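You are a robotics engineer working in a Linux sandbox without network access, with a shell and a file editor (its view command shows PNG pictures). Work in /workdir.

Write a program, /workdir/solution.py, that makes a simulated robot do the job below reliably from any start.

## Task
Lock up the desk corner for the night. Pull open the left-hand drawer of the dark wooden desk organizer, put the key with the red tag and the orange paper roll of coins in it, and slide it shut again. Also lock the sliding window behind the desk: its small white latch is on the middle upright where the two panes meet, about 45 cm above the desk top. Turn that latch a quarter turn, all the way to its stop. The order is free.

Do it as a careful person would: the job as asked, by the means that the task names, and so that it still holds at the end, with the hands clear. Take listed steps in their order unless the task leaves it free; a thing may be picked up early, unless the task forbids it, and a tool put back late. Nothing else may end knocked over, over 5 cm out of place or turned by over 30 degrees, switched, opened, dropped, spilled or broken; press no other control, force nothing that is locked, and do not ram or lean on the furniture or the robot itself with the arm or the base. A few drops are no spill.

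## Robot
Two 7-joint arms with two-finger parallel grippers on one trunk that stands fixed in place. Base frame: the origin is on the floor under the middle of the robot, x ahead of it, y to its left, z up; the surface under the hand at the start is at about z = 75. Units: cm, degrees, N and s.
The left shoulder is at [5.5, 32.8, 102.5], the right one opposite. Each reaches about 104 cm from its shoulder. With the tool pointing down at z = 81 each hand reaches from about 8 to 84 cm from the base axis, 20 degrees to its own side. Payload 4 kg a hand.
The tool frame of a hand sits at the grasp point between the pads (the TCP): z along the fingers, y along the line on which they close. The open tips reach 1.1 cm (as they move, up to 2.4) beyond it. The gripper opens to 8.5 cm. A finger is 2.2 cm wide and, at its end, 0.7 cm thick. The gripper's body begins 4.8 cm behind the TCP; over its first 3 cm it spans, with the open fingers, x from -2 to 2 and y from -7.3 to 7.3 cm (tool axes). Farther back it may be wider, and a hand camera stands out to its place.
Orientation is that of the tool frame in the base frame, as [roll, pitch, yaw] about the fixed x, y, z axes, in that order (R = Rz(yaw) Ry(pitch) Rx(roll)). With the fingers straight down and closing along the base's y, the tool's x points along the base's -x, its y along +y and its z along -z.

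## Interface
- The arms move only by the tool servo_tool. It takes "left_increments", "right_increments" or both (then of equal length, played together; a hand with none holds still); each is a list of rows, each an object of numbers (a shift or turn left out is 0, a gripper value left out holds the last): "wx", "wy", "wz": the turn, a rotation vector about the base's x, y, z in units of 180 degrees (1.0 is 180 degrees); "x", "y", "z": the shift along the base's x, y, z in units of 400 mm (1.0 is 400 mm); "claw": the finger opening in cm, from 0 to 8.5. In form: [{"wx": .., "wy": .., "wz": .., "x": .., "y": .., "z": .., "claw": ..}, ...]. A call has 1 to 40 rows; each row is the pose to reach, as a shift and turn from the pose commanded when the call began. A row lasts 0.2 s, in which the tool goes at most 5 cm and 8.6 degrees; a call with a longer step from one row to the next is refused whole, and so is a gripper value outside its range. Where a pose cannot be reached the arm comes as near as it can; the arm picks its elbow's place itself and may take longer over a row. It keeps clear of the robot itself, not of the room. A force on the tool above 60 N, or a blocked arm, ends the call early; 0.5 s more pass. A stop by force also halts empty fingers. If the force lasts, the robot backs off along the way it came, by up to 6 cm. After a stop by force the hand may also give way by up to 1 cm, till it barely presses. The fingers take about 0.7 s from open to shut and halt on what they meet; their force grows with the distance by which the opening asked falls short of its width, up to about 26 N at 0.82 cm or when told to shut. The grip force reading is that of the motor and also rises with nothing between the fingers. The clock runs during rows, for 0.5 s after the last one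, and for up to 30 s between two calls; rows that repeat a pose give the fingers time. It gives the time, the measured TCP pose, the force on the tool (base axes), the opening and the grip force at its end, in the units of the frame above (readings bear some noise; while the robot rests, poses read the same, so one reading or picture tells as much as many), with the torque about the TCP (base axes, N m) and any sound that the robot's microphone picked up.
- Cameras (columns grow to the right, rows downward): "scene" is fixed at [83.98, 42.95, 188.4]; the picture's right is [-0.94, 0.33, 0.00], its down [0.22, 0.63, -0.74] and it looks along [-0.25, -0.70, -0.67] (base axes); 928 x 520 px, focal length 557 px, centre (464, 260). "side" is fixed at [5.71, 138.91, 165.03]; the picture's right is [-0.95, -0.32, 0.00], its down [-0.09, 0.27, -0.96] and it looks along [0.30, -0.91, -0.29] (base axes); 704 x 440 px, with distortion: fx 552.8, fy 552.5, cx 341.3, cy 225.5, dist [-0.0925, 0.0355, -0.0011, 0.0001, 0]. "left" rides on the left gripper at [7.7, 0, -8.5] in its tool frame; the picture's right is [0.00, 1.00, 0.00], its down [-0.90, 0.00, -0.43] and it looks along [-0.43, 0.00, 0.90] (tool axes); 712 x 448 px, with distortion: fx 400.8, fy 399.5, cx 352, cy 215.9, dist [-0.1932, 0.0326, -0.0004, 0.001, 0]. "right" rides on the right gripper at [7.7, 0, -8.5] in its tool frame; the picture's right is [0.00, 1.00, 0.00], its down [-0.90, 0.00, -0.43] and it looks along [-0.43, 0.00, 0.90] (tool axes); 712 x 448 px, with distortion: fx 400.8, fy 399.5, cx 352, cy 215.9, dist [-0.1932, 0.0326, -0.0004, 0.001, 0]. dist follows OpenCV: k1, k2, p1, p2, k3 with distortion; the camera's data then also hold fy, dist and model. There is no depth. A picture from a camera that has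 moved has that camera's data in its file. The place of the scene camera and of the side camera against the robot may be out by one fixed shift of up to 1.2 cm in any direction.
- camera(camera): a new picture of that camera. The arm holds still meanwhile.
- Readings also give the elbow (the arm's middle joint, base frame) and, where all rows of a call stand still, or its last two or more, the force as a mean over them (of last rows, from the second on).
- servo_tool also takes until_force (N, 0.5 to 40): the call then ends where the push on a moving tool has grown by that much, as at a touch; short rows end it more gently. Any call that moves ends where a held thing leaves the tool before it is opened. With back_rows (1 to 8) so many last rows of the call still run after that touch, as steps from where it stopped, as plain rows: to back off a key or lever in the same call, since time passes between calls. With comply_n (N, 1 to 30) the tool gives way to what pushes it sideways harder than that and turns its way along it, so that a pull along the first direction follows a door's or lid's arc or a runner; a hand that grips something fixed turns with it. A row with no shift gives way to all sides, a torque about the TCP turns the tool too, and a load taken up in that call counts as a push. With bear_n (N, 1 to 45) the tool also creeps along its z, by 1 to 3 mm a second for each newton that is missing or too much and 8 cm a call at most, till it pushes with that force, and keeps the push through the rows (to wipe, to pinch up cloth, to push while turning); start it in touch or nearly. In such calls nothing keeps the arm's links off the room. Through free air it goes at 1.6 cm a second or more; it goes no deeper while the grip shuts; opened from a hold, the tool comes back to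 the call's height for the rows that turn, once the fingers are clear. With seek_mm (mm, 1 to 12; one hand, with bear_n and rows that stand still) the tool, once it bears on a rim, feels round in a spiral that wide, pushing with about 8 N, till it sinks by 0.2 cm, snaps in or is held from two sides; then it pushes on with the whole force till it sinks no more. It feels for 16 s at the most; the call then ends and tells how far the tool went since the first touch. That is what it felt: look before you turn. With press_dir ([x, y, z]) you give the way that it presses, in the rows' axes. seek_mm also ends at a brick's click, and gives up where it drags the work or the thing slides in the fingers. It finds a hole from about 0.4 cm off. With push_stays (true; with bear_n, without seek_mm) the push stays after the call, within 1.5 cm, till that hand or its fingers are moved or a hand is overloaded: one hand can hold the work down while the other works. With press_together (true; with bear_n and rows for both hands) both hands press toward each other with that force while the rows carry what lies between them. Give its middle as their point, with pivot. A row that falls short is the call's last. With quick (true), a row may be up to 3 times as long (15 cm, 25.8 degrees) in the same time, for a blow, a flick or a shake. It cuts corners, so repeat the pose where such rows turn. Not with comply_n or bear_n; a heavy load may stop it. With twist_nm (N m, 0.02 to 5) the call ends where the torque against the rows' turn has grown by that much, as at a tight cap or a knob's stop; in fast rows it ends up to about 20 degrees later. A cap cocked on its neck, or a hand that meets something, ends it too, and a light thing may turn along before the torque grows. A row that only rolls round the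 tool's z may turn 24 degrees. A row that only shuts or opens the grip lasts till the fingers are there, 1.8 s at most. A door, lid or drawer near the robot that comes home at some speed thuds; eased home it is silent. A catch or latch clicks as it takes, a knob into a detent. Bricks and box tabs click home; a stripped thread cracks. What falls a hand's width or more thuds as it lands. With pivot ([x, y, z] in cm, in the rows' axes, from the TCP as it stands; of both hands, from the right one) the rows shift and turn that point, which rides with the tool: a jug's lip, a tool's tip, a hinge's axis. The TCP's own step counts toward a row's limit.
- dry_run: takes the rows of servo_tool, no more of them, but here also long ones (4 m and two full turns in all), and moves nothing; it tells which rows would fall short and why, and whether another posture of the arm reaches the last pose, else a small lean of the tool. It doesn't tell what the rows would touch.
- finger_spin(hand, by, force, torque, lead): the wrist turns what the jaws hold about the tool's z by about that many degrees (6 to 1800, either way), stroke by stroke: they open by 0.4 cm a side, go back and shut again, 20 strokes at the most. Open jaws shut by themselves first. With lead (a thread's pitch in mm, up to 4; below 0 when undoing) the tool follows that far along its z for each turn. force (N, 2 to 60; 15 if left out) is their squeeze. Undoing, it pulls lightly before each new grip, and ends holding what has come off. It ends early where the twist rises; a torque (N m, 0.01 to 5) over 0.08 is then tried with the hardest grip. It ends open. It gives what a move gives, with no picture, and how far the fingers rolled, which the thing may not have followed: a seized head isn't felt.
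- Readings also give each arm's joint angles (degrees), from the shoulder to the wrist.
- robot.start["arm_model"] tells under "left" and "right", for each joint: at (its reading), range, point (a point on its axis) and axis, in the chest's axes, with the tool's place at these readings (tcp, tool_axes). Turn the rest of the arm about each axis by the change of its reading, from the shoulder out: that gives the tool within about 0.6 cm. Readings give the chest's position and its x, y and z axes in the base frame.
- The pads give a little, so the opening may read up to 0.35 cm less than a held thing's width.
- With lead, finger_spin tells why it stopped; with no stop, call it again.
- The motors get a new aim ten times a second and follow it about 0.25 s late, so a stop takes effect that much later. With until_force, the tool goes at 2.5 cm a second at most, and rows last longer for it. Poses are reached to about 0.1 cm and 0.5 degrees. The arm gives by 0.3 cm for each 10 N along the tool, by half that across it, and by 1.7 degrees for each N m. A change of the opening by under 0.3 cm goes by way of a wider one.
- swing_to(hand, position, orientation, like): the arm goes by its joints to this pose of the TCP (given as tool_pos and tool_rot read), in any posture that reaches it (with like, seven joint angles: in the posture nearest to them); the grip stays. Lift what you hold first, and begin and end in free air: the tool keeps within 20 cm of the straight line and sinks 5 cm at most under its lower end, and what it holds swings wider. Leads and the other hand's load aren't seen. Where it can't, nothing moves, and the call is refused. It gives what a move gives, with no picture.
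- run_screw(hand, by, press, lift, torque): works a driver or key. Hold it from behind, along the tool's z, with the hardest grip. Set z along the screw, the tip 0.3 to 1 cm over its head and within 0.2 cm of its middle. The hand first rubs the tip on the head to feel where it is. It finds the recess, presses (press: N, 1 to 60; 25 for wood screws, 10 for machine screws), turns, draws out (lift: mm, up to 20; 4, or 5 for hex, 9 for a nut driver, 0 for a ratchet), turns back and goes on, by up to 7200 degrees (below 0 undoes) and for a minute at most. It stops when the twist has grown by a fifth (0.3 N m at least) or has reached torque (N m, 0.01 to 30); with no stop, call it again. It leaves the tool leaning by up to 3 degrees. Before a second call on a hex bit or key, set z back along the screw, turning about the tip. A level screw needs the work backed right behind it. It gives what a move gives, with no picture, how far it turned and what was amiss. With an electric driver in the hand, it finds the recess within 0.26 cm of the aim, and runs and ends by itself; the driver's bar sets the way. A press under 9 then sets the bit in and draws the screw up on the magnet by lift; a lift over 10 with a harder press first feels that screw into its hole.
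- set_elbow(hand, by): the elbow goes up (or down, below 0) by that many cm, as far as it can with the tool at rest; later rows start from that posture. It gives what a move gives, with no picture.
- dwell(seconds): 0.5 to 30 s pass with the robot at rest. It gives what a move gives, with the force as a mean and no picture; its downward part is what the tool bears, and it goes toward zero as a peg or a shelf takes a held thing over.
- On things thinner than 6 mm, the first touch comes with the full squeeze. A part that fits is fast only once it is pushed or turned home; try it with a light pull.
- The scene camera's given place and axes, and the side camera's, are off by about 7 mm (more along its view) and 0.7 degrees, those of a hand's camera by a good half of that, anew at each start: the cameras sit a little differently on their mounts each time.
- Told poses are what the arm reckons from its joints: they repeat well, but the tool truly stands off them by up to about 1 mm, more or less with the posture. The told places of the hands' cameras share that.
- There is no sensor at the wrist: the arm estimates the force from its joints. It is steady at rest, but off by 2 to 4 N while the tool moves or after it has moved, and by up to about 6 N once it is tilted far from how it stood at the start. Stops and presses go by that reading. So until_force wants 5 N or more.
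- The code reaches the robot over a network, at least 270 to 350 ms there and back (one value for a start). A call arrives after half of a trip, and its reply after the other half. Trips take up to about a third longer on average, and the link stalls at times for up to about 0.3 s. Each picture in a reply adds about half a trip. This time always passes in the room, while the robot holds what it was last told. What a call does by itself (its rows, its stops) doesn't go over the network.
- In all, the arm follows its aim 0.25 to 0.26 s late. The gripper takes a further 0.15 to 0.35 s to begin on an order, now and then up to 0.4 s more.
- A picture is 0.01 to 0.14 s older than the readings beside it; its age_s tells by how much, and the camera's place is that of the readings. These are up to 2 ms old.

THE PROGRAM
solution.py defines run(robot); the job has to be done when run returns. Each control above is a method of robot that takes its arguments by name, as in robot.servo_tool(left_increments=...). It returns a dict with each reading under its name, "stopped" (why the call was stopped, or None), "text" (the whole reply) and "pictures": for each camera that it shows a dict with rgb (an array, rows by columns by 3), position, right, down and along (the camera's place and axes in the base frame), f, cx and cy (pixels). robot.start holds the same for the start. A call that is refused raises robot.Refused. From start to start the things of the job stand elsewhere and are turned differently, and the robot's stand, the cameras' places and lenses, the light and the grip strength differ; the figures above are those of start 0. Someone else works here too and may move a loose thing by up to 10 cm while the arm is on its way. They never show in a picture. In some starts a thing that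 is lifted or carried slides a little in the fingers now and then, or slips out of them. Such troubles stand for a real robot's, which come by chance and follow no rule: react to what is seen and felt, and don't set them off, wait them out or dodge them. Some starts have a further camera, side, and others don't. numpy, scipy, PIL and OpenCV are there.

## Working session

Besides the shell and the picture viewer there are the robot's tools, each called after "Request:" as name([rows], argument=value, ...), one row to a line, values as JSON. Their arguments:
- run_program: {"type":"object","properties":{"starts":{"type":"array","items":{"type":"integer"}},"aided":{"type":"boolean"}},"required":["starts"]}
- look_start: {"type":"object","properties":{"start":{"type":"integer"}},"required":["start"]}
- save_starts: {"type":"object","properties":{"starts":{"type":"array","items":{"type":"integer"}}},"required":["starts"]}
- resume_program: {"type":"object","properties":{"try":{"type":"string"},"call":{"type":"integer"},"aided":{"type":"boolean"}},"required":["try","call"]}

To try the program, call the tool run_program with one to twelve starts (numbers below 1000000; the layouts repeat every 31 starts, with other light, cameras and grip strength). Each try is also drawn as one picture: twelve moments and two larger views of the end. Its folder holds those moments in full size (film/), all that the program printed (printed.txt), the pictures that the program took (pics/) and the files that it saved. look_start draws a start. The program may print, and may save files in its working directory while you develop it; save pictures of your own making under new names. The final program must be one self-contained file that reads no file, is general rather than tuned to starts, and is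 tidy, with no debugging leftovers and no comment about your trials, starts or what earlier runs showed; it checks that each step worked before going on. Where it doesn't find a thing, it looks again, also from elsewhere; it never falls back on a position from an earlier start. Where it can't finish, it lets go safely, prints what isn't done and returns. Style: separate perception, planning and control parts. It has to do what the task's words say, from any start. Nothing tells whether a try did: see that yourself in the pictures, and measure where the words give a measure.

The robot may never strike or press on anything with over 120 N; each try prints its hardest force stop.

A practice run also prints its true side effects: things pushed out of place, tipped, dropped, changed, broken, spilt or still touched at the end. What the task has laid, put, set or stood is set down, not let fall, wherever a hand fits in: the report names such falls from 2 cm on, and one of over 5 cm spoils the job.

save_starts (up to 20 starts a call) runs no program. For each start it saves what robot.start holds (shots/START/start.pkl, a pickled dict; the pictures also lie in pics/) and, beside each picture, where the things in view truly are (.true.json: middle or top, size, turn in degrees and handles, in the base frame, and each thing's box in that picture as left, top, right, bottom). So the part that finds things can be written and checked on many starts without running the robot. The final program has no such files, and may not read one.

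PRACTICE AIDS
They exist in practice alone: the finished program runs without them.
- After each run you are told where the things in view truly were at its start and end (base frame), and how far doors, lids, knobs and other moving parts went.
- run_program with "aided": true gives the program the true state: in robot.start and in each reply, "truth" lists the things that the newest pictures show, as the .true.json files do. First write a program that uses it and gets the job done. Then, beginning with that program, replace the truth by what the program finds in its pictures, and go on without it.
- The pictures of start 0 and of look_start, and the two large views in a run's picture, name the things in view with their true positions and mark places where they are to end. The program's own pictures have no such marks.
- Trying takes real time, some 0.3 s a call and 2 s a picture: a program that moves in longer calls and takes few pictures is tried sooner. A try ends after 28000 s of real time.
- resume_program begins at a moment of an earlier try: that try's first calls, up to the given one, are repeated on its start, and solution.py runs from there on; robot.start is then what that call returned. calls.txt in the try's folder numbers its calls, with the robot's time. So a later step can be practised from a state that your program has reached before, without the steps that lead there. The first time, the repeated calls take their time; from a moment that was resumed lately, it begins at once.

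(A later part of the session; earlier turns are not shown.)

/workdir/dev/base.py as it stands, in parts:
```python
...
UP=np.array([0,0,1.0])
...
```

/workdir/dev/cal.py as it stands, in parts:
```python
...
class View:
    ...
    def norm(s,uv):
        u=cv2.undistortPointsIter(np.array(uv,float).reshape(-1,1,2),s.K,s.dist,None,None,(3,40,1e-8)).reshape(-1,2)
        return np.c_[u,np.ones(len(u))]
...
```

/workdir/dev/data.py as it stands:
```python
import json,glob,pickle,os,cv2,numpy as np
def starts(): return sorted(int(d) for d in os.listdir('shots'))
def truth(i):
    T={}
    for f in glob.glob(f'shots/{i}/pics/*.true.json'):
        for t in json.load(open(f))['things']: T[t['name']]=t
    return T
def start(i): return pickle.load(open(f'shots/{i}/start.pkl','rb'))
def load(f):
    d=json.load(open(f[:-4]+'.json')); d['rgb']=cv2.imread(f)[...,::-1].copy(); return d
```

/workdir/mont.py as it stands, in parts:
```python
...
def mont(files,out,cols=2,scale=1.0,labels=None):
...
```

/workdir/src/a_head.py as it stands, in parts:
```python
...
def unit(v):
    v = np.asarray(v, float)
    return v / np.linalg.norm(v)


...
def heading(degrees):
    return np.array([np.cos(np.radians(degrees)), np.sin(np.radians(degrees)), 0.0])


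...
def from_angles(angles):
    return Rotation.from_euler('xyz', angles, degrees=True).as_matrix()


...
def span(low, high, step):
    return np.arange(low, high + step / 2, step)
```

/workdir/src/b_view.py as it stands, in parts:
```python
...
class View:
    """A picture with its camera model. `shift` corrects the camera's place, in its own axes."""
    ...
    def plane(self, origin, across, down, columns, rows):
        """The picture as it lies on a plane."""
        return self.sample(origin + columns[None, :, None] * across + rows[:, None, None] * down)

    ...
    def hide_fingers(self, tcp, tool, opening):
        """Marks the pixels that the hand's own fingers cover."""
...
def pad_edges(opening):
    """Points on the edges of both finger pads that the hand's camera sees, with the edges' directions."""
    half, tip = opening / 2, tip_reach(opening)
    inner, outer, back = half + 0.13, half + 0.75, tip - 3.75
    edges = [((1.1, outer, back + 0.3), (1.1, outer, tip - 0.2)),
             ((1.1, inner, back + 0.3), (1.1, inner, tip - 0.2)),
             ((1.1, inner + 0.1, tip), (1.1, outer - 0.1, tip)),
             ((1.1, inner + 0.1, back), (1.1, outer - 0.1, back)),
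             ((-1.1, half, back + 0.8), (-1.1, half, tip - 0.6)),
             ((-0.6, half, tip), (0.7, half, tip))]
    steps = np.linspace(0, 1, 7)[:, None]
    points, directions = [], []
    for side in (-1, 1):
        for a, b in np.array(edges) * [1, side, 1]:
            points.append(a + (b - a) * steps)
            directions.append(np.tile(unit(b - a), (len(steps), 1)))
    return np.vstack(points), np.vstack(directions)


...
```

View /workdir/tmp/a.png

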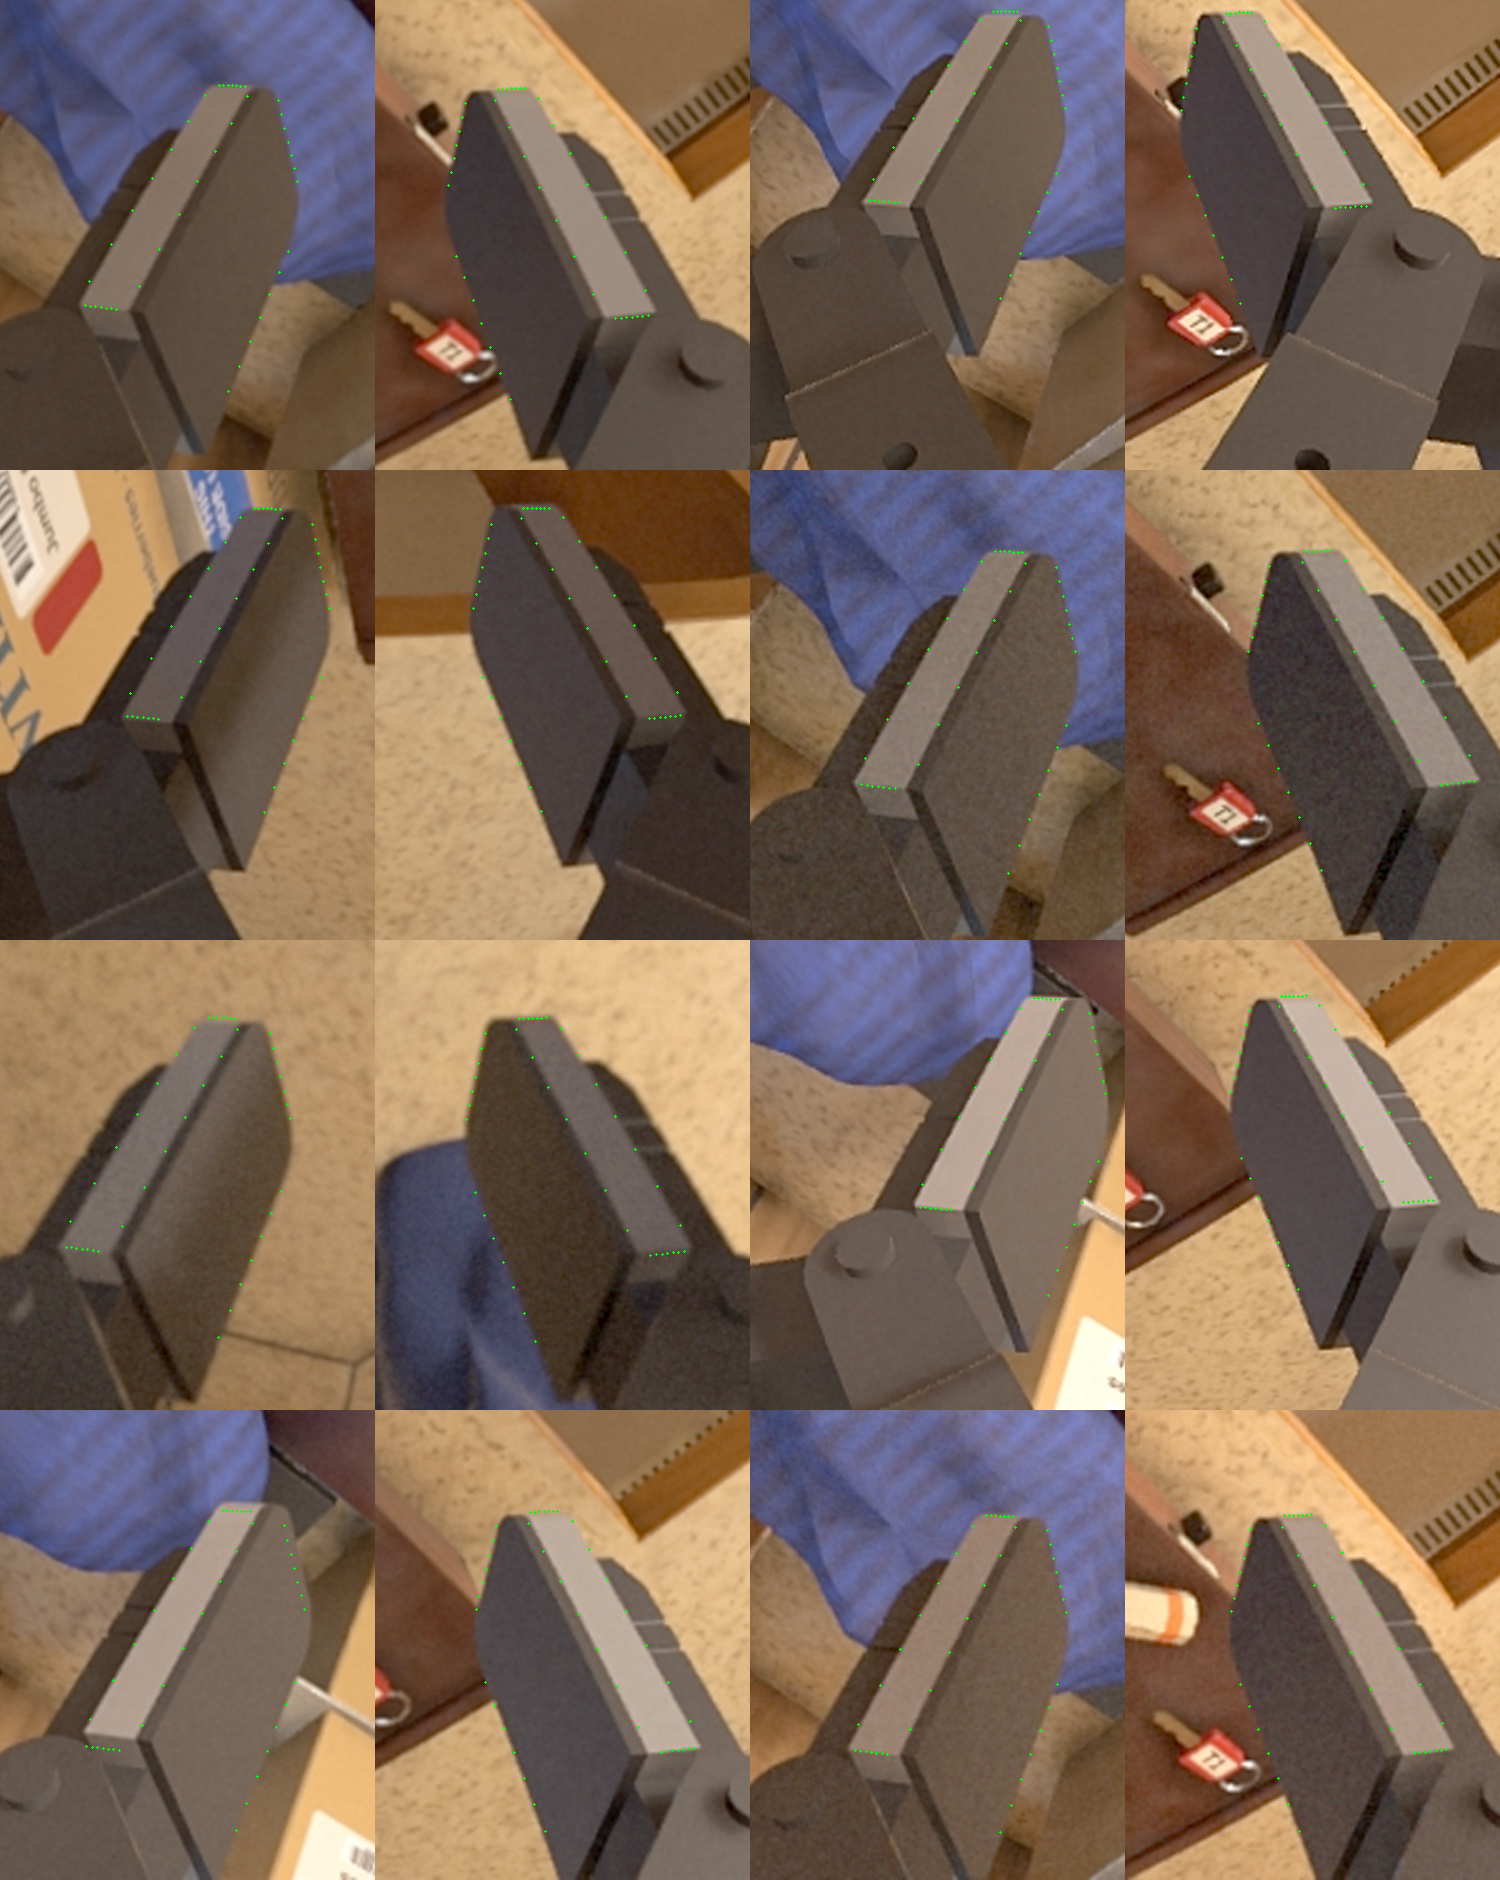

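```bash
cd /workdir && python3 - <<'E'
s=open('src/b_view.py').read()
old=s[s.index("    inner, outer, back = half"):s.index("    steps = np.linspace(0, 1, 7)")]
new='''    inner, outer, back, front = half + 0.17, half + 0.7, tip - 3.7, tip - 0.25
    edges = [((1.08, outer, back + 0.3), (1.08, outer, front - 0.2)),
             ((1.08, inner, back + 0.3), (1.08, inner, front - 0.2)),
             ((1.08, inner + 0.1, front), (1.08, outer - 0.1, front)),
             ((1.08, inner + 0.1, back), (1.08, outer - 0.1, back)),
             ((-1.08, half, back + 0.8), (-1.08, half, front - 0.5)),
             ((-0.6, half, tip), (0.7, half, tip))]
'''
s=s.replace(old,new)
open('src/b_view.py','w').write(s)
E
cat > src/c_org.py <<'E'

def ratios(colours):
    """Red level and the shares of green and blue against it."""
    red = colours[..., 0]
    return red, colours[..., 1] / (red + 1), colours[..., 2] / (red + 1)


def is_dark_wood(colours):
    red, green, blue = ratios(colours)
    return (red > 18) & (red < 90) & (green > 0.33) & (green < 0.68) & (blue < green + 0.15)


def organizer_guesses(views, count=3):
    """Likeliest places of the organizer, best first, as (middle of the top's front edge, way out)."""
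    steps = span(-130.0, 130.0, 1.0)
    evidence = np.zeros((len(steps), len(steps)), np.float32)
    for view in views:
        colours, seen = view.plane(UP * TOP_HEIGHT, heading(0), heading(90), steps, steps)
        evidence += seen * np.where(is_dark_wood(colours), 1.0, -0.6)
    x, y = np.meshgrid(*[span(-40.0, 40.0, 1.0)] * 2)
    found = []
    for angle in range(0, 180, 2):
        out = heading(angle)
        beyond = np.maximum(np.abs(x * out[0] + y * out[1]) - TOP_DEPTH / 2,
                            np.abs(x * out[1] - y * out[0]) - TOP_LENGTH / 2)
        shape = np.where(beyond < 0, 1.0, np.where(beyond < 6, -0.7, 0.0)).astype(np.float32)
        _, score, _, (column, row) = cv2.minMaxLoc(cv2.filter2D(evidence, -1, shape))
        middle = np.array([steps[column], steps[row], TOP_HEIGHT])
        out = out if np.dot(out, middle) < 0 else -out
        found.append((score, middle + out * TOP_DEPTH / 2, out))
    guesses = []
    for score, front, out in sorted(found, key=lambda entry: -entry[0]):
        if all(np.linalg.norm(front - other) > 15 or np.dot(out, way) < 0.85 for _, other, way in guesses):
            guesses.append((score, front, out))
    return guesses[:count]

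E
cat > src/a2_dims.py <<'E'

# Sizes of the things. Places on the organizer are (right, out, up) from the tip of the shut drawer's knob.
DESK_HEIGHT = 75.0
TOP_HEIGHT, TOP_LENGTH, TOP_DEPTH = 84.0, 63.5, 19.0

E
cat > dev/t_org.py <<'E'
import sys,time; sys.path.insert(0,'.'); sys.path.insert(0,'dev')
from data import *; from mont import mont
for f in ('a_head','a2_dims','b_view','c_org'): exec(open(f'src/{f}.py').read())
np.set_printoptions(precision=1,suppress=True,linewidth=200)
for i in starts():
    s=start(i); V={}
    for h,p in s['pictures'].items():
        v=View(p)
        if h in('left','right'): v.hide_fingers(np.array(s[h+'_tool_pos']),from_angles(s[h+'_tool_rot']),8.5)
        V[h]=v
    d=truth(i)['stamp drawer']; n=unit(d['axis']); r=np.cross(UP,n); k=np.array(d['handles'][0])
    line=f'{i:3d} {len(V)}'
    for names in (list(V),['scene'],[h for h in V if h!='side']):
        t=time.time(); G=organizer_guesses([V[h] for h in names]); sc,f,o=G[0]
        line+=f' | {np.array([(f-k)@r,(f-k)@n,np.degrees(np.arctan2(o@r,o@n))])} {sc:.0f} {G[1][0]:.0f}'
    print(line,round(time.time()-t,1))
E
python3 dev/t_org.py
```

```text
  0 4 | [14.9  1.5 -5.4] 1911 1579 | [101.5  25.9  -7.4] 1024 954 | [14.8  0.1 -5.4] 1514 1323 0.4
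  1 4 | [14.8  0.1 -5.4] 2336 1585 | [117.   17.   10.6] 1029 976 | [15.2  0.1 -3.4] 1768 1166 0.4
  2 4 | [14.9 -0.5 -5.4] 1927 1587 | [ 87.8 -47.1   2.6] 1094 744 | [16.2 -1.2 -1.4] 1606 1062 0.4
  3 4 | [14.9  1.2 -4.3] 2052 1578 | [64.4 50.6 13.7] 1023 862 | [13.3  2.2 -8.3] 1251 1159 0.3
  4 4 | [16.2  0.9 -1.4] 2370 1742 | [ 114.4    2.4 -147.4] 954 939 | [14.7  0.9 -1.4] 1617 1319 0.4
  5 4 | [13.4  0.9 -1.4] 2187 1606 | [-82.1  21.7 166.6] 907 902 | [12.3  0.2 -3.4] 1547 1182 0.4
  6 4 | [14.   1.2 -4.3] 2229 1379 | [110.2  24.7  23.7] 1084 1061 | [14.3  0.2 -2.3] 1376 1104 0.4
  7 4 | [13.4  0.1 -5.4] 2022 1654 | [ 56.9 -49.1   0.6] 917 871 | [14.4 -0.6 -3.4] 1540 1317 0.3
  8 4 | [14.8 -0.5 -1.4] 2263 1657 | [ 113.4    4.6 -139.4] 991 878 | [13.7  0.2 -3.4] 1610 1303 0.4
  9 4 | [13.7  0.2 -3.4] 2078 1653 | [14.5  0.9 -3.4] 921 859 | [15.2  0.1 -3.4] 1719 1205 0.4
 10 4 | [14.   0.3 -1.4] 2241 1876 | [131.2   8.9   8.6] 1097 1076 | [13.7  0.2 -3.4] 1629 1409 0.4
 11 4 | [14.8 -0.5 -1.4] 2443 1645 | [121.1  13.2  14.6] 1049 989 | [15.8 -0.6 -3.4] 1782 1137 0.4
 12 4 | [14.4 -0.6 -3.4] 2345 1555 | [ 83.5 -47.   -1.4] 1047 784 | [15.2  0.1 -3.4] 1776 1070 0.4
 13 4 | [14.7 -0.5 -1.4] 2573 1805 | [14.7 -0.5 -1.4] 949 864 | [14.7 -0.5 -1.4] 1875 1465 0.4
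 14 4 | [13.7  0.2 -3.4] 1871 1540 | [ 79.8 -51.2   2.6] 1016 817 | [14.4 -0.6 -3.4] 1664 1221 0.4
 15 4 | [14.8  0.9 -1.4] 1981 1589 | [ 78.5 -48.3   2.6] 990 922 | [15.5  0.1 -1.4] 1782 1194 0.4
 16 4 | [14.8 -0.5 -1.4] 2029 1573 | [15.4 -2.7 -1.4] 895 870 | [15.1 -1.3 -3.4] 1581 1176 0.4
 17 4 | [14.   0.3 -1.4] 2132 2084 | [ 128.4   -5.4 -125.4] 798 789 | [14.  -1.2 -1.4] 1594 1299 0.4
 18 4 | [12.   0.2 -5.4] 1962 1458 | [13.7 -1.2 -3.4] 1000 642 | [13.7 -1.2 -3.4] 1761 1146 0.4
 19 4 | [15.5  0.1 -1.4] 2292 1609 | [16.2 -0.6 -1.4] 959 948 | [15.5  0.1 -1.4] 1726 1156 0.4
 31 4 | [15.2  0.1 -3.4] 2322 1587 | [92.5 48.2 -1.4] 1011 967 | [15.2  0.1 -3.4] 1656 1293 0.4
 32 4 | [13.7  0.2 -3.4] 2283 2043 | [ 79.2 -46.9  -1.4] 997 781 | [13.7  0.2 -3.4] 1702 1278 0.4
 33 4 | [14.2 -1.2 -5.4] 2042 1647 | [15.5 -1.9 -1.4] 947 882 | [14.5 -1.2 -3.4] 1619 1145 0.4
 34 4 | [ 11.    1.9 -16.3] 1595 1312 | [ 135.2   38.9 -166.3] 1214 1136 | [11.2 -0.8 -8.3] 1240 1214 0.4
 35 4 | [13.  -0.4 -3.4] 2418 1619 | [116.8  16.2  14.6] 1024 874 | [13.6 -1.2 -3.4] 1684 1225 0.3
 36 4 | [15.2  0.1 -3.4] 2182 1650 | [ 84.2 -45.6   2.6] 1008 858 | [16.2 -0.6 -1.4] 1766 1191 0.4
 37 4 | [13.   1.3 -4.3] 1897 1168 | [15.3  2.2 -2.3] 835 766 | [13.3  2.3 -2.3] 1116 851 0.4
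 38 4 | [15.2  0.1 -3.4] 2422 1723 | [14.8  0.1 -5.4] 974 847 | [15.2  0.1 -3.4] 1758 1139 0.4
 39 4 | [14.8  0.1 -5.4] 2161 1366 | [14.5  0.9 -3.4] 947 860 | [14.5  0.9 -3.4] 1734 1114 0.4
 40 4 | [14.1  0.2 -1.4] 2396 2065 | [12.7  0.2 -1.4] 1019 670 | [14.1  0.2 -1.4] 1771 1172 0.4
 41 4 | [14.7 -0.5 -1.4] 2372 1749 | [ 134.4  -16.3 -131.4] 848 844 | [14.4 -0.5 -3.4] 1683 1314 0.4
 42 4 | [13.1  0.9 -3.4] 2307 1663 | [ 76.3 -49.    2.6] 950 948 | [13.1  0.9 -3.4] 1704 1222 0.4
 43 4 | [15.5  0.1 -1.4] 2166 1610 | [ 84.9 -45.7  -1.4] 1108 753 | [16.9  0.1 -1.4] 1775 1060 0.4
 44 4 | [15.4  0.2 -1.4] 2467 1728 | [96.2 31.9 24.6] 1190 1169 | [13.4  1.6 -5.4] 1610 1267 0.3
 45 4 | [14.5  0.9 -3.4] 2432 1670 | [ 83.5 -44.9   2.6] 1102 830 | [14.1  0.2 -1.4] 1708 1199 0.4
 46 4 | [16.2 -0.6 -1.4] 2268 1522 | [16.8 -2.7 -1.4] 1010 921 | [15.1 -1.3 -3.4] 1613 1010 0.4
 47 4 | [14.8 -0.5 -1.4] 2496 1557 | [ 82.1 -47.   -1.4] 1102 749 | [14.8 -0.5 -1.4] 1809 1146 0.4
 48 4 | [13.7  0.2 -3.4] 2221 1824 | [ 113.3    9.8 -153.4] 1051 943 | [14.   0.3 -1.4] 1652 1382 0.4
 49 4 | [16.2 -0.6 -1.4] 2235 1815 | [ 82.9 -52.7   4.6] 1024 931 | [16.2 -0.6 -1.4] 1787 1232 0.4
 50 4 | [14.1 -0.6 -5.4] 2080 1752 | [15.4 -2.7 -1.4] 940 904 | [15.1 -1.3 -3.4] 1609 1152 0.4
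 62 4 | [14.5  0.9 -3.4] 2197 1680 | [13.7  0.2 -3.4] 979 743 | [13.7  0.2 -3.4] 1757 1156 0.4
 63 4 | [14.8 -0.5 -1.4] 2063 1583 | [14.4 -2.  -3.4] 972 842 | [14.8 -0.5 -1.4] 1810 1202 0.4
 64 4 | [14.9  0.2 -1.4] 2228 1638 | [ 88.8 -46.4   4.6] 1166 881 | [15.5 -0.5 -1.4] 1649 1161 0.4
 65 4 | [11.9  0.3 -4.3] 1845 1516 | [154.2  -3.9   3.7] 1058 836 | [12.6  0.2 -6.3] 1512 1153 0.4
 66 4 | [14.4  0.9 -3.4] 2040 1407 | [14.3  0.3  0.6] 819 763 | [14.   0.3 -1.4] 1704 1197 0.4
 67 4 | [14.1 -0.6 -5.4] 1672 1464 | [ 78.7 -54.7   0.6] 1013 884 | [14.8 -1.3 -5.4] 1554 1072 0.4
 68 4 | [11.7  2.3 -6.3] 1656 1525 | [153.5   5.1   3.7] 950 933 | [12.3  1.2 -8.3] 1438 1096 0.4
 69 4 | [14.8 -0.5 -1.4] 2215 1545 | [ 79.2 -49.8  -1.4] 1083 826 | [15.1 -1.3 -3.4] 1601 1003 0.4
 70 4 | [14.5  0.9 -3.4] 2434 1574 | [ 86.4 -43.6   2.6] 1091 909 | [13.8  1.6 -3.4] 1702 1101 0.4
 71 4 | [14.5  0.9 -3.4] 2219 1754 | [ 80.5 -51.2   6.6] 948 937 | [14.5  0.9 -3.4] 1685 1156 0.4
 72 4 | [13.7  1.7 -3.4] 2233 1686 | [81.8 47.9 -1.4] 985 936 | [13.4  1.6 -5.4] 1628 1236 0.4
 73 4 | [13.8  1.6 -3.4] 2080 1744 | [  7.4 -46.3   0.6] 981 937 | [14.5  0.9 -3.4] 1597 1242 0.6
 74 4 | [12.   0.9 -1.4] 1767 1492 | [ -1.8 -48.2   0.6] 823 738 | [14.8  0.9 -1.4] 1348 1214 0.4
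 75 4 | [13.3  0.2 -5.4] 2335 2083 | [ 74.9 -46.7  -1.4] 1062 817 | [13.3 -0.4 -1.4] 1752 1299 0.4
 76 4 | [14.5  0.9 -3.4] 2071 1958 | [14.8  0.9 -1.4] 754 748 | [15.2  0.1 -3.4] 1531 1257 0.4
 77 4 | [12.7  0.9 -5.4] 2322 1570 | [13.4 -0.5 -1.4] 1021 898 | [13.4 -0.5 -1.4] 1794 1119 0.4
 78 4 | [14.1  0.2 -1.4] 2050 1852 | [113.4  15.5  14.6] 1235 844 | [13.  -0.5 -3.4] 1621 1243 0.4
 79 4 | [13.3 -0.4 -1.4] 2054 1658 | [  6.6 -48.3   0.6] 1032 965 | [13.3 -0.4 -1.4] 1473 1287 0.4
 80 4 | [13.  -0.5 -3.4] 2100 1725 | [ 76.3 -50.4   2.6] 1020 927 | [13.  -0.5 -3.4] 1661 1140 0.4
 81 4 | [12.7  0.2 -1.4] 1806 1505 | [ 79.1 -49.    2.6] 1058 799 | [13.4 -0.5 -1.4] 1653 1147 0.3
```

```bash
cd /workdir && cat > dev/t_org2.py <<'E'
import sys,time; sys.path.insert(0,'.'); sys.path.insert(0,'dev')
from data import *; from mont import mont
for f in ('a_head','a2_dims','b_view','c_org'): exec(open(f'src/{f}.py').read())
ims=[];L=[]
for i in [0,34,17,68,74]:
    s=start(i)
    d=truth(i)['stamp drawer']; n=unit(d['axis']); r=np.cross(UP,n); k=np.array(d['handles'][0]); k[2]=84
    for h in ('scene','side','right'):
        v=View(s['pictures'][h])
        c,seen=v.plane(k,r,n,span(-50,130,.35),span(-65,50,.35))
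        im=(255*(c[...,::-1]/255.)**0.7).astype('u1')
        cs,_=cv2.findContours(is_dark_wood(c).astype('u1'),cv2.RETR_LIST,cv2.CHAIN_APPROX_NONE); cv2.drawContours(im,[c for c in cs if len(c)>60],-1,(0,255,0),1)
        ims.append(im); L.append(f'{i} {h}')
mont(ims,'tmp/a.png',3,1,L)
E
python3 dev/t_org2.py
```

```text
(no output)
```

View /workdir/tmp/a.png

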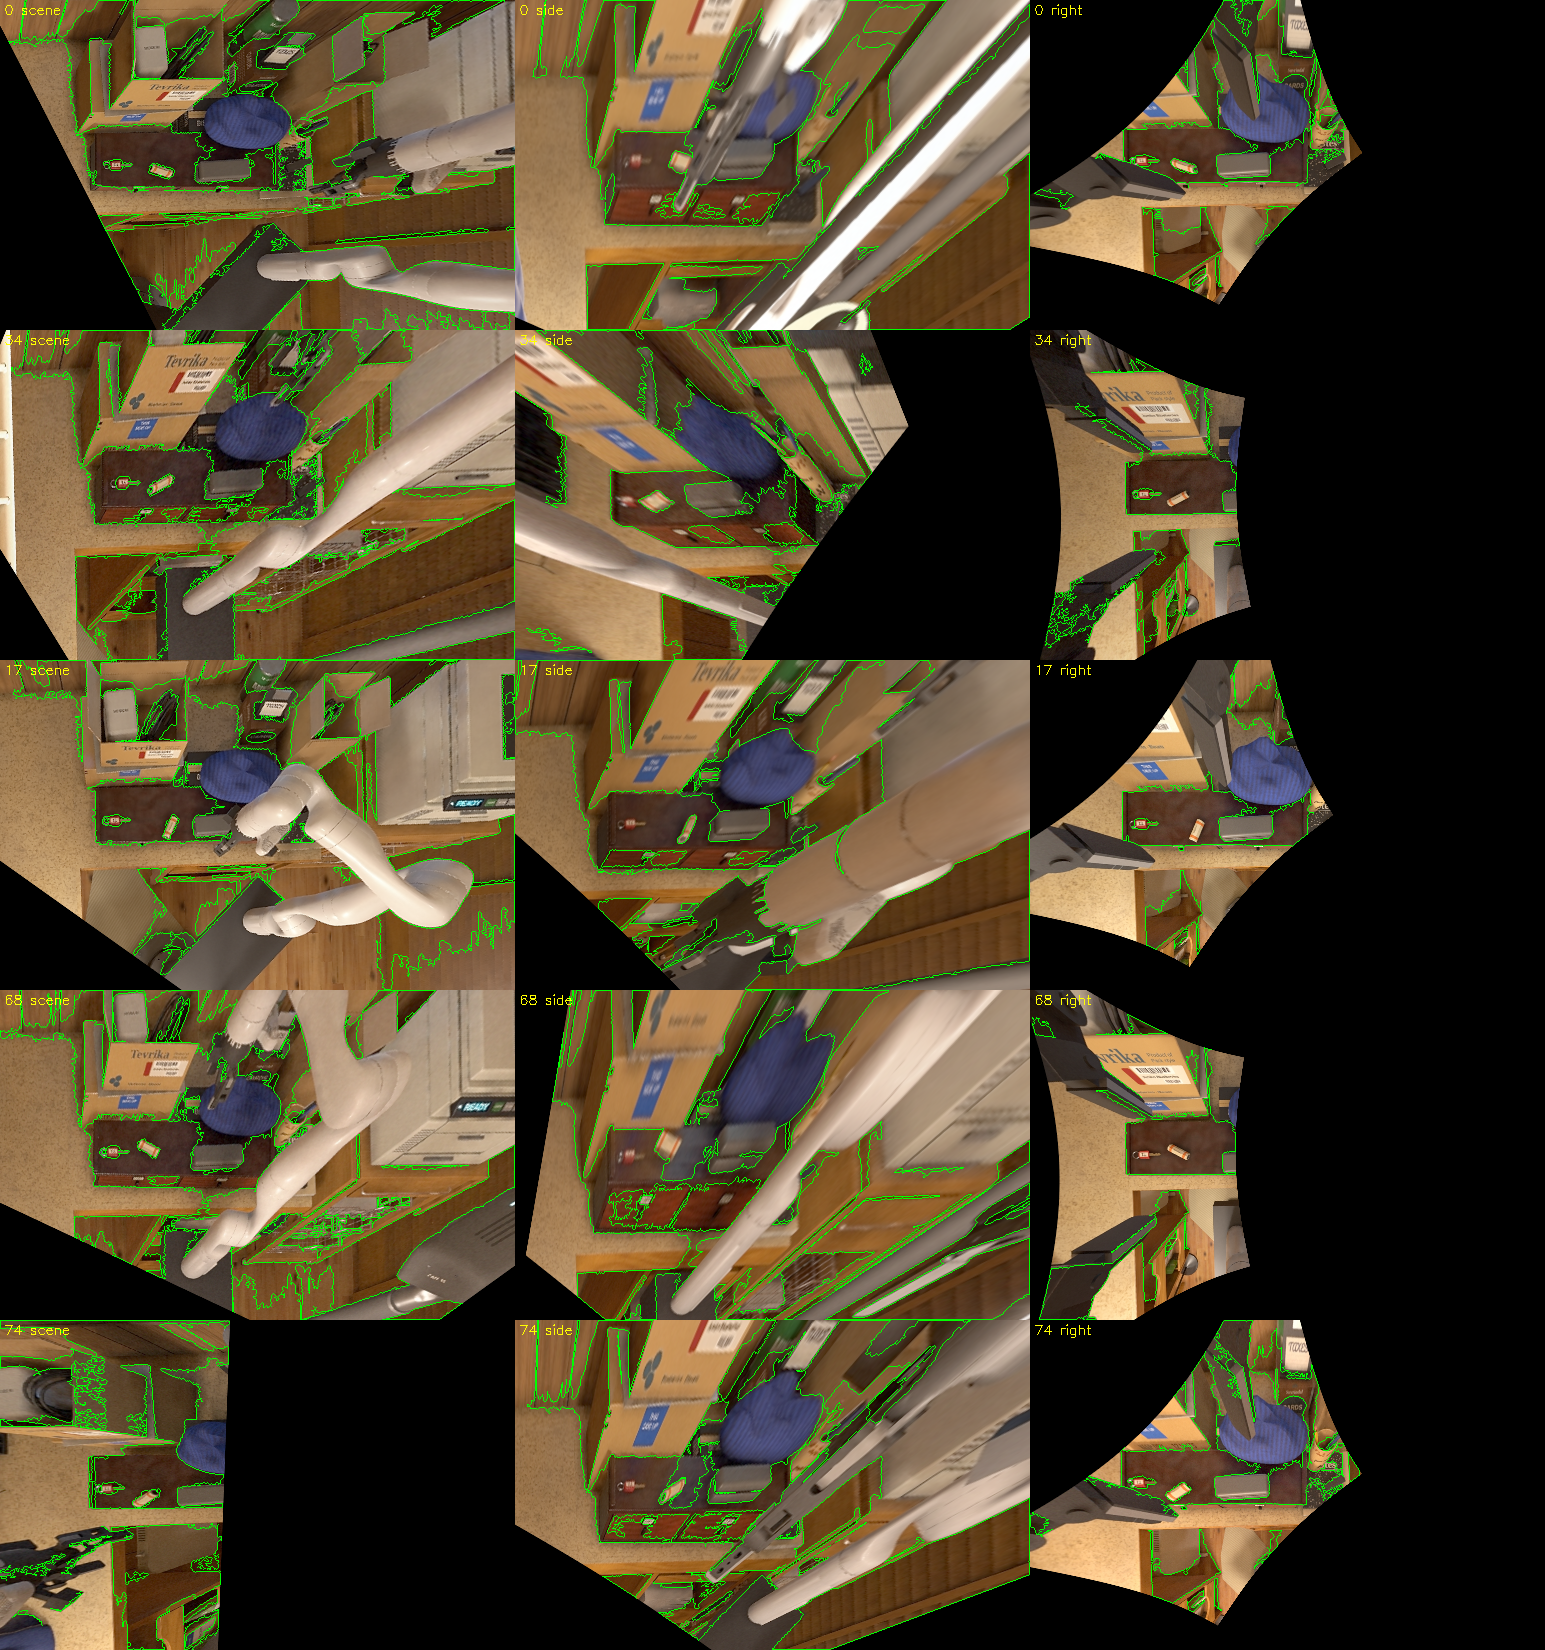

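```bash
cd /workdir && cat > dev/t_org3.py <<'E'
import sys,time; sys.path.insert(0,'.'); sys.path.insert(0,'dev')
from data import *; from mont import mont
for f in ('a_head','a2_dims','b_view','c_org'): exec(open(f'src/{f}.py').read())
np.set_printoptions(precision=2,suppress=True,linewidth=200)
P={h:[] for h in ('scene','side','right')};N=[]
for i in starts():
    s=start(i)
    d=truth(i)['stamp drawer']; n=unit(d['axis']); r=np.cross(UP,n); k=np.array(d['handles'][0]); k[2]=84
    for h in P:
        v=View(s['pictures'][h]); v.rgb=cv2.GaussianBlur(v.rgb,(0,0),1.2)
        c,seen=v.plane(k,r,n,span(-12,14,1),span(-17,-3,1)); c=c[seen&is_dark_wood(c)]
        if len(c)>100: P[h].append(np.percentile(np.c_[c[:,0],c[:,1]/c[:,0],c[:,2]/c[:,1]],[10,50,90],axis=0))
        c,seen=v.plane(k,r,n,span(-60,140,2),span(-70,60,2)); X,Y=np.meshgrid(span(-60,140,2),span(-70,60,2)); c=c[seen&is_dark_wood(c)&~((X>-20)&(X<55)&(Y>-25)&(Y<15))]
        if h=='scene': N.append(np.percentile(np.c_[c[:,0],c[:,1]/c[:,0],c[:,2]/(c[:,1]+.1)],[10,25,50,75,90],axis=0))
for h in P: a=np.array(P[h]); print(h,len(a)); print(np.hstack([a.min(0),np.median(a,0),a.max(0)]))
a=np.array(N);print(np.hstack([a.min(0),np.median(a,0),a.max(0)]))
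E
python3 dev/t_org3.py
```

```text
scene 60
[[29.5   0.39  0.4  39.65  0.47  0.55 52.25  0.58  0.64]
 [33.95  0.45  0.49 44.7   0.53  0.64 58.83  0.63  0.77]
 [37.88  0.51  0.58 50.92  0.58  0.7  65.82  0.67  0.89]]
side 60
[[25.23  0.38  0.33 38.15  0.49  0.56 55.54  0.58  0.72]
 [29.78  0.43  0.43 44.85  0.55  0.65 63.09  0.64  0.83]
 [33.08  0.49  0.52 51.49  0.6   0.78 79.15  0.69  1.08]]
right 60
[[30.04  0.4   0.38 46.83  0.44  0.45 57.    0.47  0.51]
 [42.01  0.46  0.49 53.76  0.51  0.57 64.46  0.54  0.67]
 [46.65  0.52  0.59 59.49  0.57  0.66 73.03  0.63  0.83]]
[[24.87  0.41  0.19 31.95  0.48  0.25 49.05  0.54  0.32]
 [33.96  0.47  0.25 43.08  0.53  0.33 61.05  0.56  0.42]
 [49.29  0.52  0.33 59.14  0.57  0.43 71.48  0.61  0.51]
 [63.19  0.57  0.44 73.74  0.62  0.52 81.88  0.66  0.59]
 [73.57  0.63  0.52 83.12  0.66  0.58 87.17  0.68  0.65]]
```

```bash
cd /workdir && cat > src/c_org.py <<'E'

def ramp(value, low, high):
    """0 at `low`, 1 at `high`, straight in between."""
    return np.clip((value - low) / (high - low), 0.0, 1.0)


def shares(colours):
    """The red level, green as a share of red, and blue as a share of green."""
    red, green, blue = np.moveaxis(colours, -1, 0)
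    return red, green / (red + 1), blue / (green + 1)


def dark_wood(colours):
    red, green, blue = shares(colours)
    return (ramp(red, 12, 24) * ramp(red, 90, 65) * ramp(green, 0.3, 0.4) * ramp(green, 0.7, 0.6)
            * ramp(blue, 0.38, 0.52) * ramp(blue, 1.1, 0.9))


def desk_top(colours):
    red, green, blue = shares(colours)
    return (ramp(red, 75, 115) * ramp(green, 0.58, 0.66) * ramp(green, 0.92, 0.84)
            * ramp(blue, 0.38, 0.46) * ramp(blue, 0.85, 0.75))


def organizer_guesses(views, count=3):
    """Likeliest places of the organizer, best first, as (front left corner of its top, way out).

    It is a dark top with free desk before it and at its left end."""
    steps = span(-120.0, 120.0, 1.0)
    wood, desk = np.zeros((2, len(steps), len(steps)), np.float32)
    for view in views:
        colours, seen = view.plane(UP * TOP_HEIGHT, heading(0), heading(90), steps, steps)
        wood += seen * (dark_wood(colours) - 0.25)
        colours, seen = view.plane(UP * DESK_HEIGHT, heading(0), heading(90), steps, steps)
        desk += seen * (desk_top(colours) - 0.25)
    x, y = np.meshgrid(*[span(-50.0, 50.0, 1.0)] * 2)
    found = []
    for angle in range(0, 360, 2):
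        out = heading(angle)
        right, ahead = y * out[0] - x * out[1], x * out[0] + y * out[1]
        beyond = np.maximum.reduce([-right, ahead, -TOP_DEPTH - ahead])
        top = np.where(beyond < 0, 1.0, np.where(beyond < 5, -1.0, 0.0)) * (right < TOP_LENGTH / 2)
        free = ((right > -16) & (right < TOP_LENGTH / 2) & (ahead < 7) & (ahead > -TOP_DEPTH) & (beyond > 1))
        score = np.minimum(cv2.filter2D(wood, -1, top.astype(np.float32)),
                           cv2.filter2D(desk, -1, free.astype(np.float32)) * 2)
        faces_robot = steps[None, :] * out[0] + steps[:, None] * out[1] < -15
        _, best, _, (column, row) = cv2.minMaxLoc(score, faces_robot.astype(np.uint8))
        found.append((best, np.array([steps[column], steps[row], TOP_HEIGHT]), out))
    guesses = []
    for score, corner, out in sorted(found, key=lambda entry: -entry[0]):
        if all(np.linalg.norm(corner - other) > 12 or np.dot(out, way) < 0.8 for _, other, way in guesses):
            guesses.append((score, corner, out))
    return guesses[:count]

E
sed -i "s/(list(V),\['scene'\],\[h for h in V if h!='side'\])/(list(V),['scene','left'],[h for h in V if h!='side'])/" dev/t_org.py; python3 dev/t_org.py
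```

```text
  0 4 | [-16.6   0.    0.6] 975 652 | [-16.6   0.   -1.4] 490 304 | [-15.8   0.7   2.6] 698 510 1.4
  1 4 | [-15.1   0.    0.6] 1036 816 | [-15.9  -0.7   0.6] 504 353 | [-15.2  -1.4  -1.4] 765 582 1.6
  2 4 | [-15.8  -1.3  -1.4] 891 682 | [-15.8  -1.3   0.6] 406 281 | [-15.1  -2.   -1.4] 587 425 1.5
  3 4 | [-16.1   0.7  -0.3] 943 688 | [-18.1   1.7  -0.3] 399 268 | [-15.1   1.7   3.7] 757 489 1.5
  4 4 | [-12.3   1.4   2.6] 909 648 | [-15.2   0.1   0.6] 438 292 | [-13.8   1.4   2.6] 710 503 1.5
  5 4 | [-16.5   1.5   2.6] 879 598 | [-17.9   1.5   2.6] 462 293 | [-16.5   1.5   2.6] 708 479 1.5
  6 4 | [-16.1   0.7  -0.3] 898 625 | [-16.1   0.7  -0.3] 413 247 | [-16.1   1.7   3.7] 716 482 1.5
  7 4 | [-16.6   0.    0.6] 987 672 | [-15.2  -1.4   2.6] 440 286 | [-15.9  -2.1  -1.4] 668 473 1.4
  8 4 | [-14.4   0.7   2.6] 911 587 | [-17.3  -0.6  -1.4] 479 320 | [-14.4   0.7   2.6] 775 521 1.4
  9 4 | [-15.8   0.7   2.6] 968 614 | [-15.1   1.4   2.6] 512 289 | [-15.1   1.4   2.6] 738 478 1.6
 10 4 | [-14.5   0.8   2.6] 952 654 | [-15.2   1.5   4.6] 459 317 | [-14.5   0.8   2.6] 795 504 1.4
 11 4 | [-14.4   0.7   2.6] 986 646 | [-14.4   0.7   2.6] 498 311 | [-15.1   0.    0.6] 801 551 1.3
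 12 4 | [-15.1   0.    0.6] 902 568 | [-15.1   0.    0.6] 497 328 | [-15.1   0.    0.6] 811 537 1.3
 13 4 | [-15.9   0.8   2.6] 1031 693 | [-15.9   0.8   2.6] 493 274 | [-15.9   0.8   2.6] 857 502 1.3
 14 4 | [-15.8   2.1   6.6] 880 635 | [-17.3  -0.6   0.6] 483 318 | [-16.6  -1.4  -1.4] 723 546 1.3
 15 4 | [-15.1   1.4   2.6] 873 562 | [-14.4   0.7   2.6] 460 278 | [-14.4   0.7   2.6] 751 478 1.3
 16 4 | [-15.9  -0.7  -1.4] 991 709 | [-15.9  -2.1   0.6] 504 348 | [-15.9  -2.1  -1.4] 731 541 1.2
 17 4 | [-16.6   0.1   0.6] 1137 773 | [-15.9  -0.6   2.6] 447 306 | [-15.2   0.1   2.6] 789 532 1.2
 18 4 | [-16.6   0.    2.6] 896 688 | [-17.3  -2.1  -1.4] 487 336 | [-16.6  -1.4  -1.4] 720 537 1.2
 19 4 | [-15.1   0.    0.6] 1100 746 | [-15.1   0.    0.6] 525 349 | [-15.1   0.    0.6] 799 537 1.3
 31 4 | [-14.4   0.7   2.6] 857 551 | [-13.7  -0.    2.6] 463 325 | [-13.    0.6   2.6] 745 478 1.3
 32 4 | [-15.8   0.7   2.6] 1046 788 | [-15.8   0.7   2.6] 501 341 | [-15.8   0.7   2.6] 789 567 1.2
 33 4 | [-15.1  -0.6   2.6] 1089 779 | [-15.1  -0.6   2.6] 480 319 | [-15.1  -2.   -3.4] 704 530 1.3
 34 4 | [-13.1   0.6   3.7] 736 560 | [-12.2  -2.4   3.7] 394 251 | [-14.2  -3.4  -4.3] 622 464 1.2
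 35 4 | [-15.2   0.1   2.6] 1066 697 | [-14.5  -0.7   2.6] 473 267 | [-15.2   0.1   2.6] 806 520 1.3
 36 4 | [-14.4   0.7   2.6] 1117 757 | [-14.5  -0.7   0.6] 517 329 | [-14.5  -0.7   0.6] 826 544 1.3
 37 4 | [-17.1   0.7  -2.3] 690 524 | [-16.1   1.7  -0.3] 377 262 | [-16.    2.7   3.7] 517 372 1.2
 38 4 | [-15.1   0.   -1.4] 1184 756 | [-15.1   0.    0.6] 508 292 | [-14.4   0.7   2.6] 787 518 1.3
 39 4 | [-16.6   0.   -1.4] 990 643 | [-16.5   1.5   2.6] 507 318 | [-16.6   0.   -1.4] 733 553 1.2
 40 4 | [-17.2   0.8   2.6] 884 589 | [-17.2   0.8   2.6] 517 294 | [-17.2   0.8   2.6] 684 462 1.2
 41 4 | [-15.2   0.1   2.6] 991 777 | [-15.9  -0.6   2.6] 455 327 | [-15.2   0.1   2.6] 800 602 1.2
 42 4 | [-17.2   0.8   0.6] 1146 750 | [-17.2   2.2   2.6] 497 328 | [-17.2   0.8   0.6] 787 565 1.1
 43 4 | [-14.4   0.7   0.6] 1090 669 | [-14.5  -0.7  -1.4] 514 337 | [-13.7  -0.    0.6] 796 526 0.9
 44 4 | [-14.5   0.8   2.6] 934 630 | [-15.9   0.8   2.6] 433 272 | [-15.9   0.8   2.6] 752 512 0.9
 45 4 | [-15.8   0.7   2.6] 1047 686 | [-16.5   1.5   2.6] 508 333 | [-15.8   0.7   2.6] 767 515 1.2
 46 4 | [-15.9  -2.1  -5.4] 915 702 | [-15.2  -1.4   0.6] 499 323 | [-15.2  -1.4   0.6] 722 521 1.2
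 47 4 | [-15.8   0.7   2.6] 1016 641 | [-16.6   0.    0.6] 512 326 | [-16.6   0.    0.6] 831 539 1.2
 48 4 | [-14.5   0.8   2.6] 930 573 | [-15.9   0.8   2.6] 444 265 | [-14.5   0.8   2.6] 777 480 1.2
 49 4 | [-14.4   0.7   2.6] 1019 707 | [-15.2  -1.4  -1.4] 501 372 | [-15.2  -1.4  -1.4] 751 538 1.2
 50 4 | [-15.9  -0.7   0.6] 1119 810 | [-15.9  -2.1   0.6] 484 350 | [-15.9  -2.1   0.6] 741 558 1.2
 62 4 | [-16.5   1.5   0.6] 1114 690 | [-16.5   1.5   2.6] 515 309 | [-15.1   1.4   2.6] 734 523 1.2
 63 4 | [-16.6   0.    0.6] 1021 692 | [-15.9  -0.7   0.6] 509 340 | [-16.6  -1.4  -1.4] 825 595 1.2
 64 4 | [-15.1  -0.6  -1.4] 931 735 | [-14.4   0.1   2.6] 499 328 | [-14.4   0.1   2.6] 707 511 1.2
 65 4 | [-16.1   0.7   3.7] 925 591 | [-18.2  -2.3  -4.3] 416 300 | [-16.1   0.7   3.7] 721 440 1.2
 66 4 | [-16.6   0.1   0.6] 806 482 | [-15.9  -0.6  -1.4] 273 192 | [-15.9  -0.6  -1.4] 626 433 1.2
 67 4 | [-15.1   2.8  12.6] 709 573 | [-15.2  -2.8   2.6] 471 328 | [-15.9  -3.5  -1.4] 625 509 1.3
 68 4 | [-17.1  -0.3  -0.3] 881 627 | [-17.1  -0.3  -0.3] 421 267 | [-17.1  -0.3  -0.3] 827 549 1.3
 69 4 | [-15.9  -2.1  -3.4] 1056 743 | [-15.9  -2.1   0.6] 484 321 | [-15.9  -2.1  -1.4] 718 537 1.3
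 70 4 | [-16.5   1.5   2.6] 994 683 | [-17.2   2.2   0.6] 530 319 | [-16.5   1.5   0.6] 743 489 1.2
 71 4 | [-15.8   0.7  -1.4] 1035 651 | [-15.8   2.1   2.6] 497 319 | [-16.6   0.   -1.4] 734 517 1.2
 72 4 | [-16.6   1.5   2.6] 1027 737 | [-18.    1.6   0.6] 430 320 | [-16.6   1.5   2.6] 790 550 1.2
 73 4 | [-15.8   2.1   2.6] 845 591 | [-15.8   2.1   2.6] 446 304 | [-15.1   1.4   2.6] 615 477 1.2
 74 4 | [-19.3   1.5   0.6] 696 521 | [-18.7   0.8   0.6] 285 187 | [-17.2   0.8   0.6] 469 369 1.2
 75 4 | [-15.9  -0.6  -1.4] 1140 696 | [-17.3   0.8   2.6] 490 282 | [-15.9   0.8   2.6] 764 489 1.3
 76 4 | [-16.5   1.5   2.6] 1090 722 | [-16.5   1.5   2.6] 447 293 | [-13.7   1.4   2.6] 718 529 1.2
 77 4 | [-17.2   0.8   2.6] 1111 723 | [-18.    0.1   0.6] 526 335 | [-17.2   0.8   2.6] 790 565 1.3
 78 4 | [-18.    0.1   0.6] 944 670 | [-18.7  -0.6   2.6] 475 356 | [-18.   -1.3  -1.4] 680 531 1.3
 79 4 | [-15.9   0.8   2.6] 721 578 | [-15.1   2.9  10.6] 297 256 | [-15.2   0.1   2.6] 612 483 1.2
 80 4 | [-18.    0.1   0.6] 1066 763 | [-17.3  -0.6   2.6] 504 339 | [-18.   -1.3  -1.4] 717 562 1.3
 81 4 | [-18.    0.1   0.6] 979 689 | [-18.7  -0.6   0.6] 522 361 | [-18.    0.1   0.6] 770 520 1.3
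```

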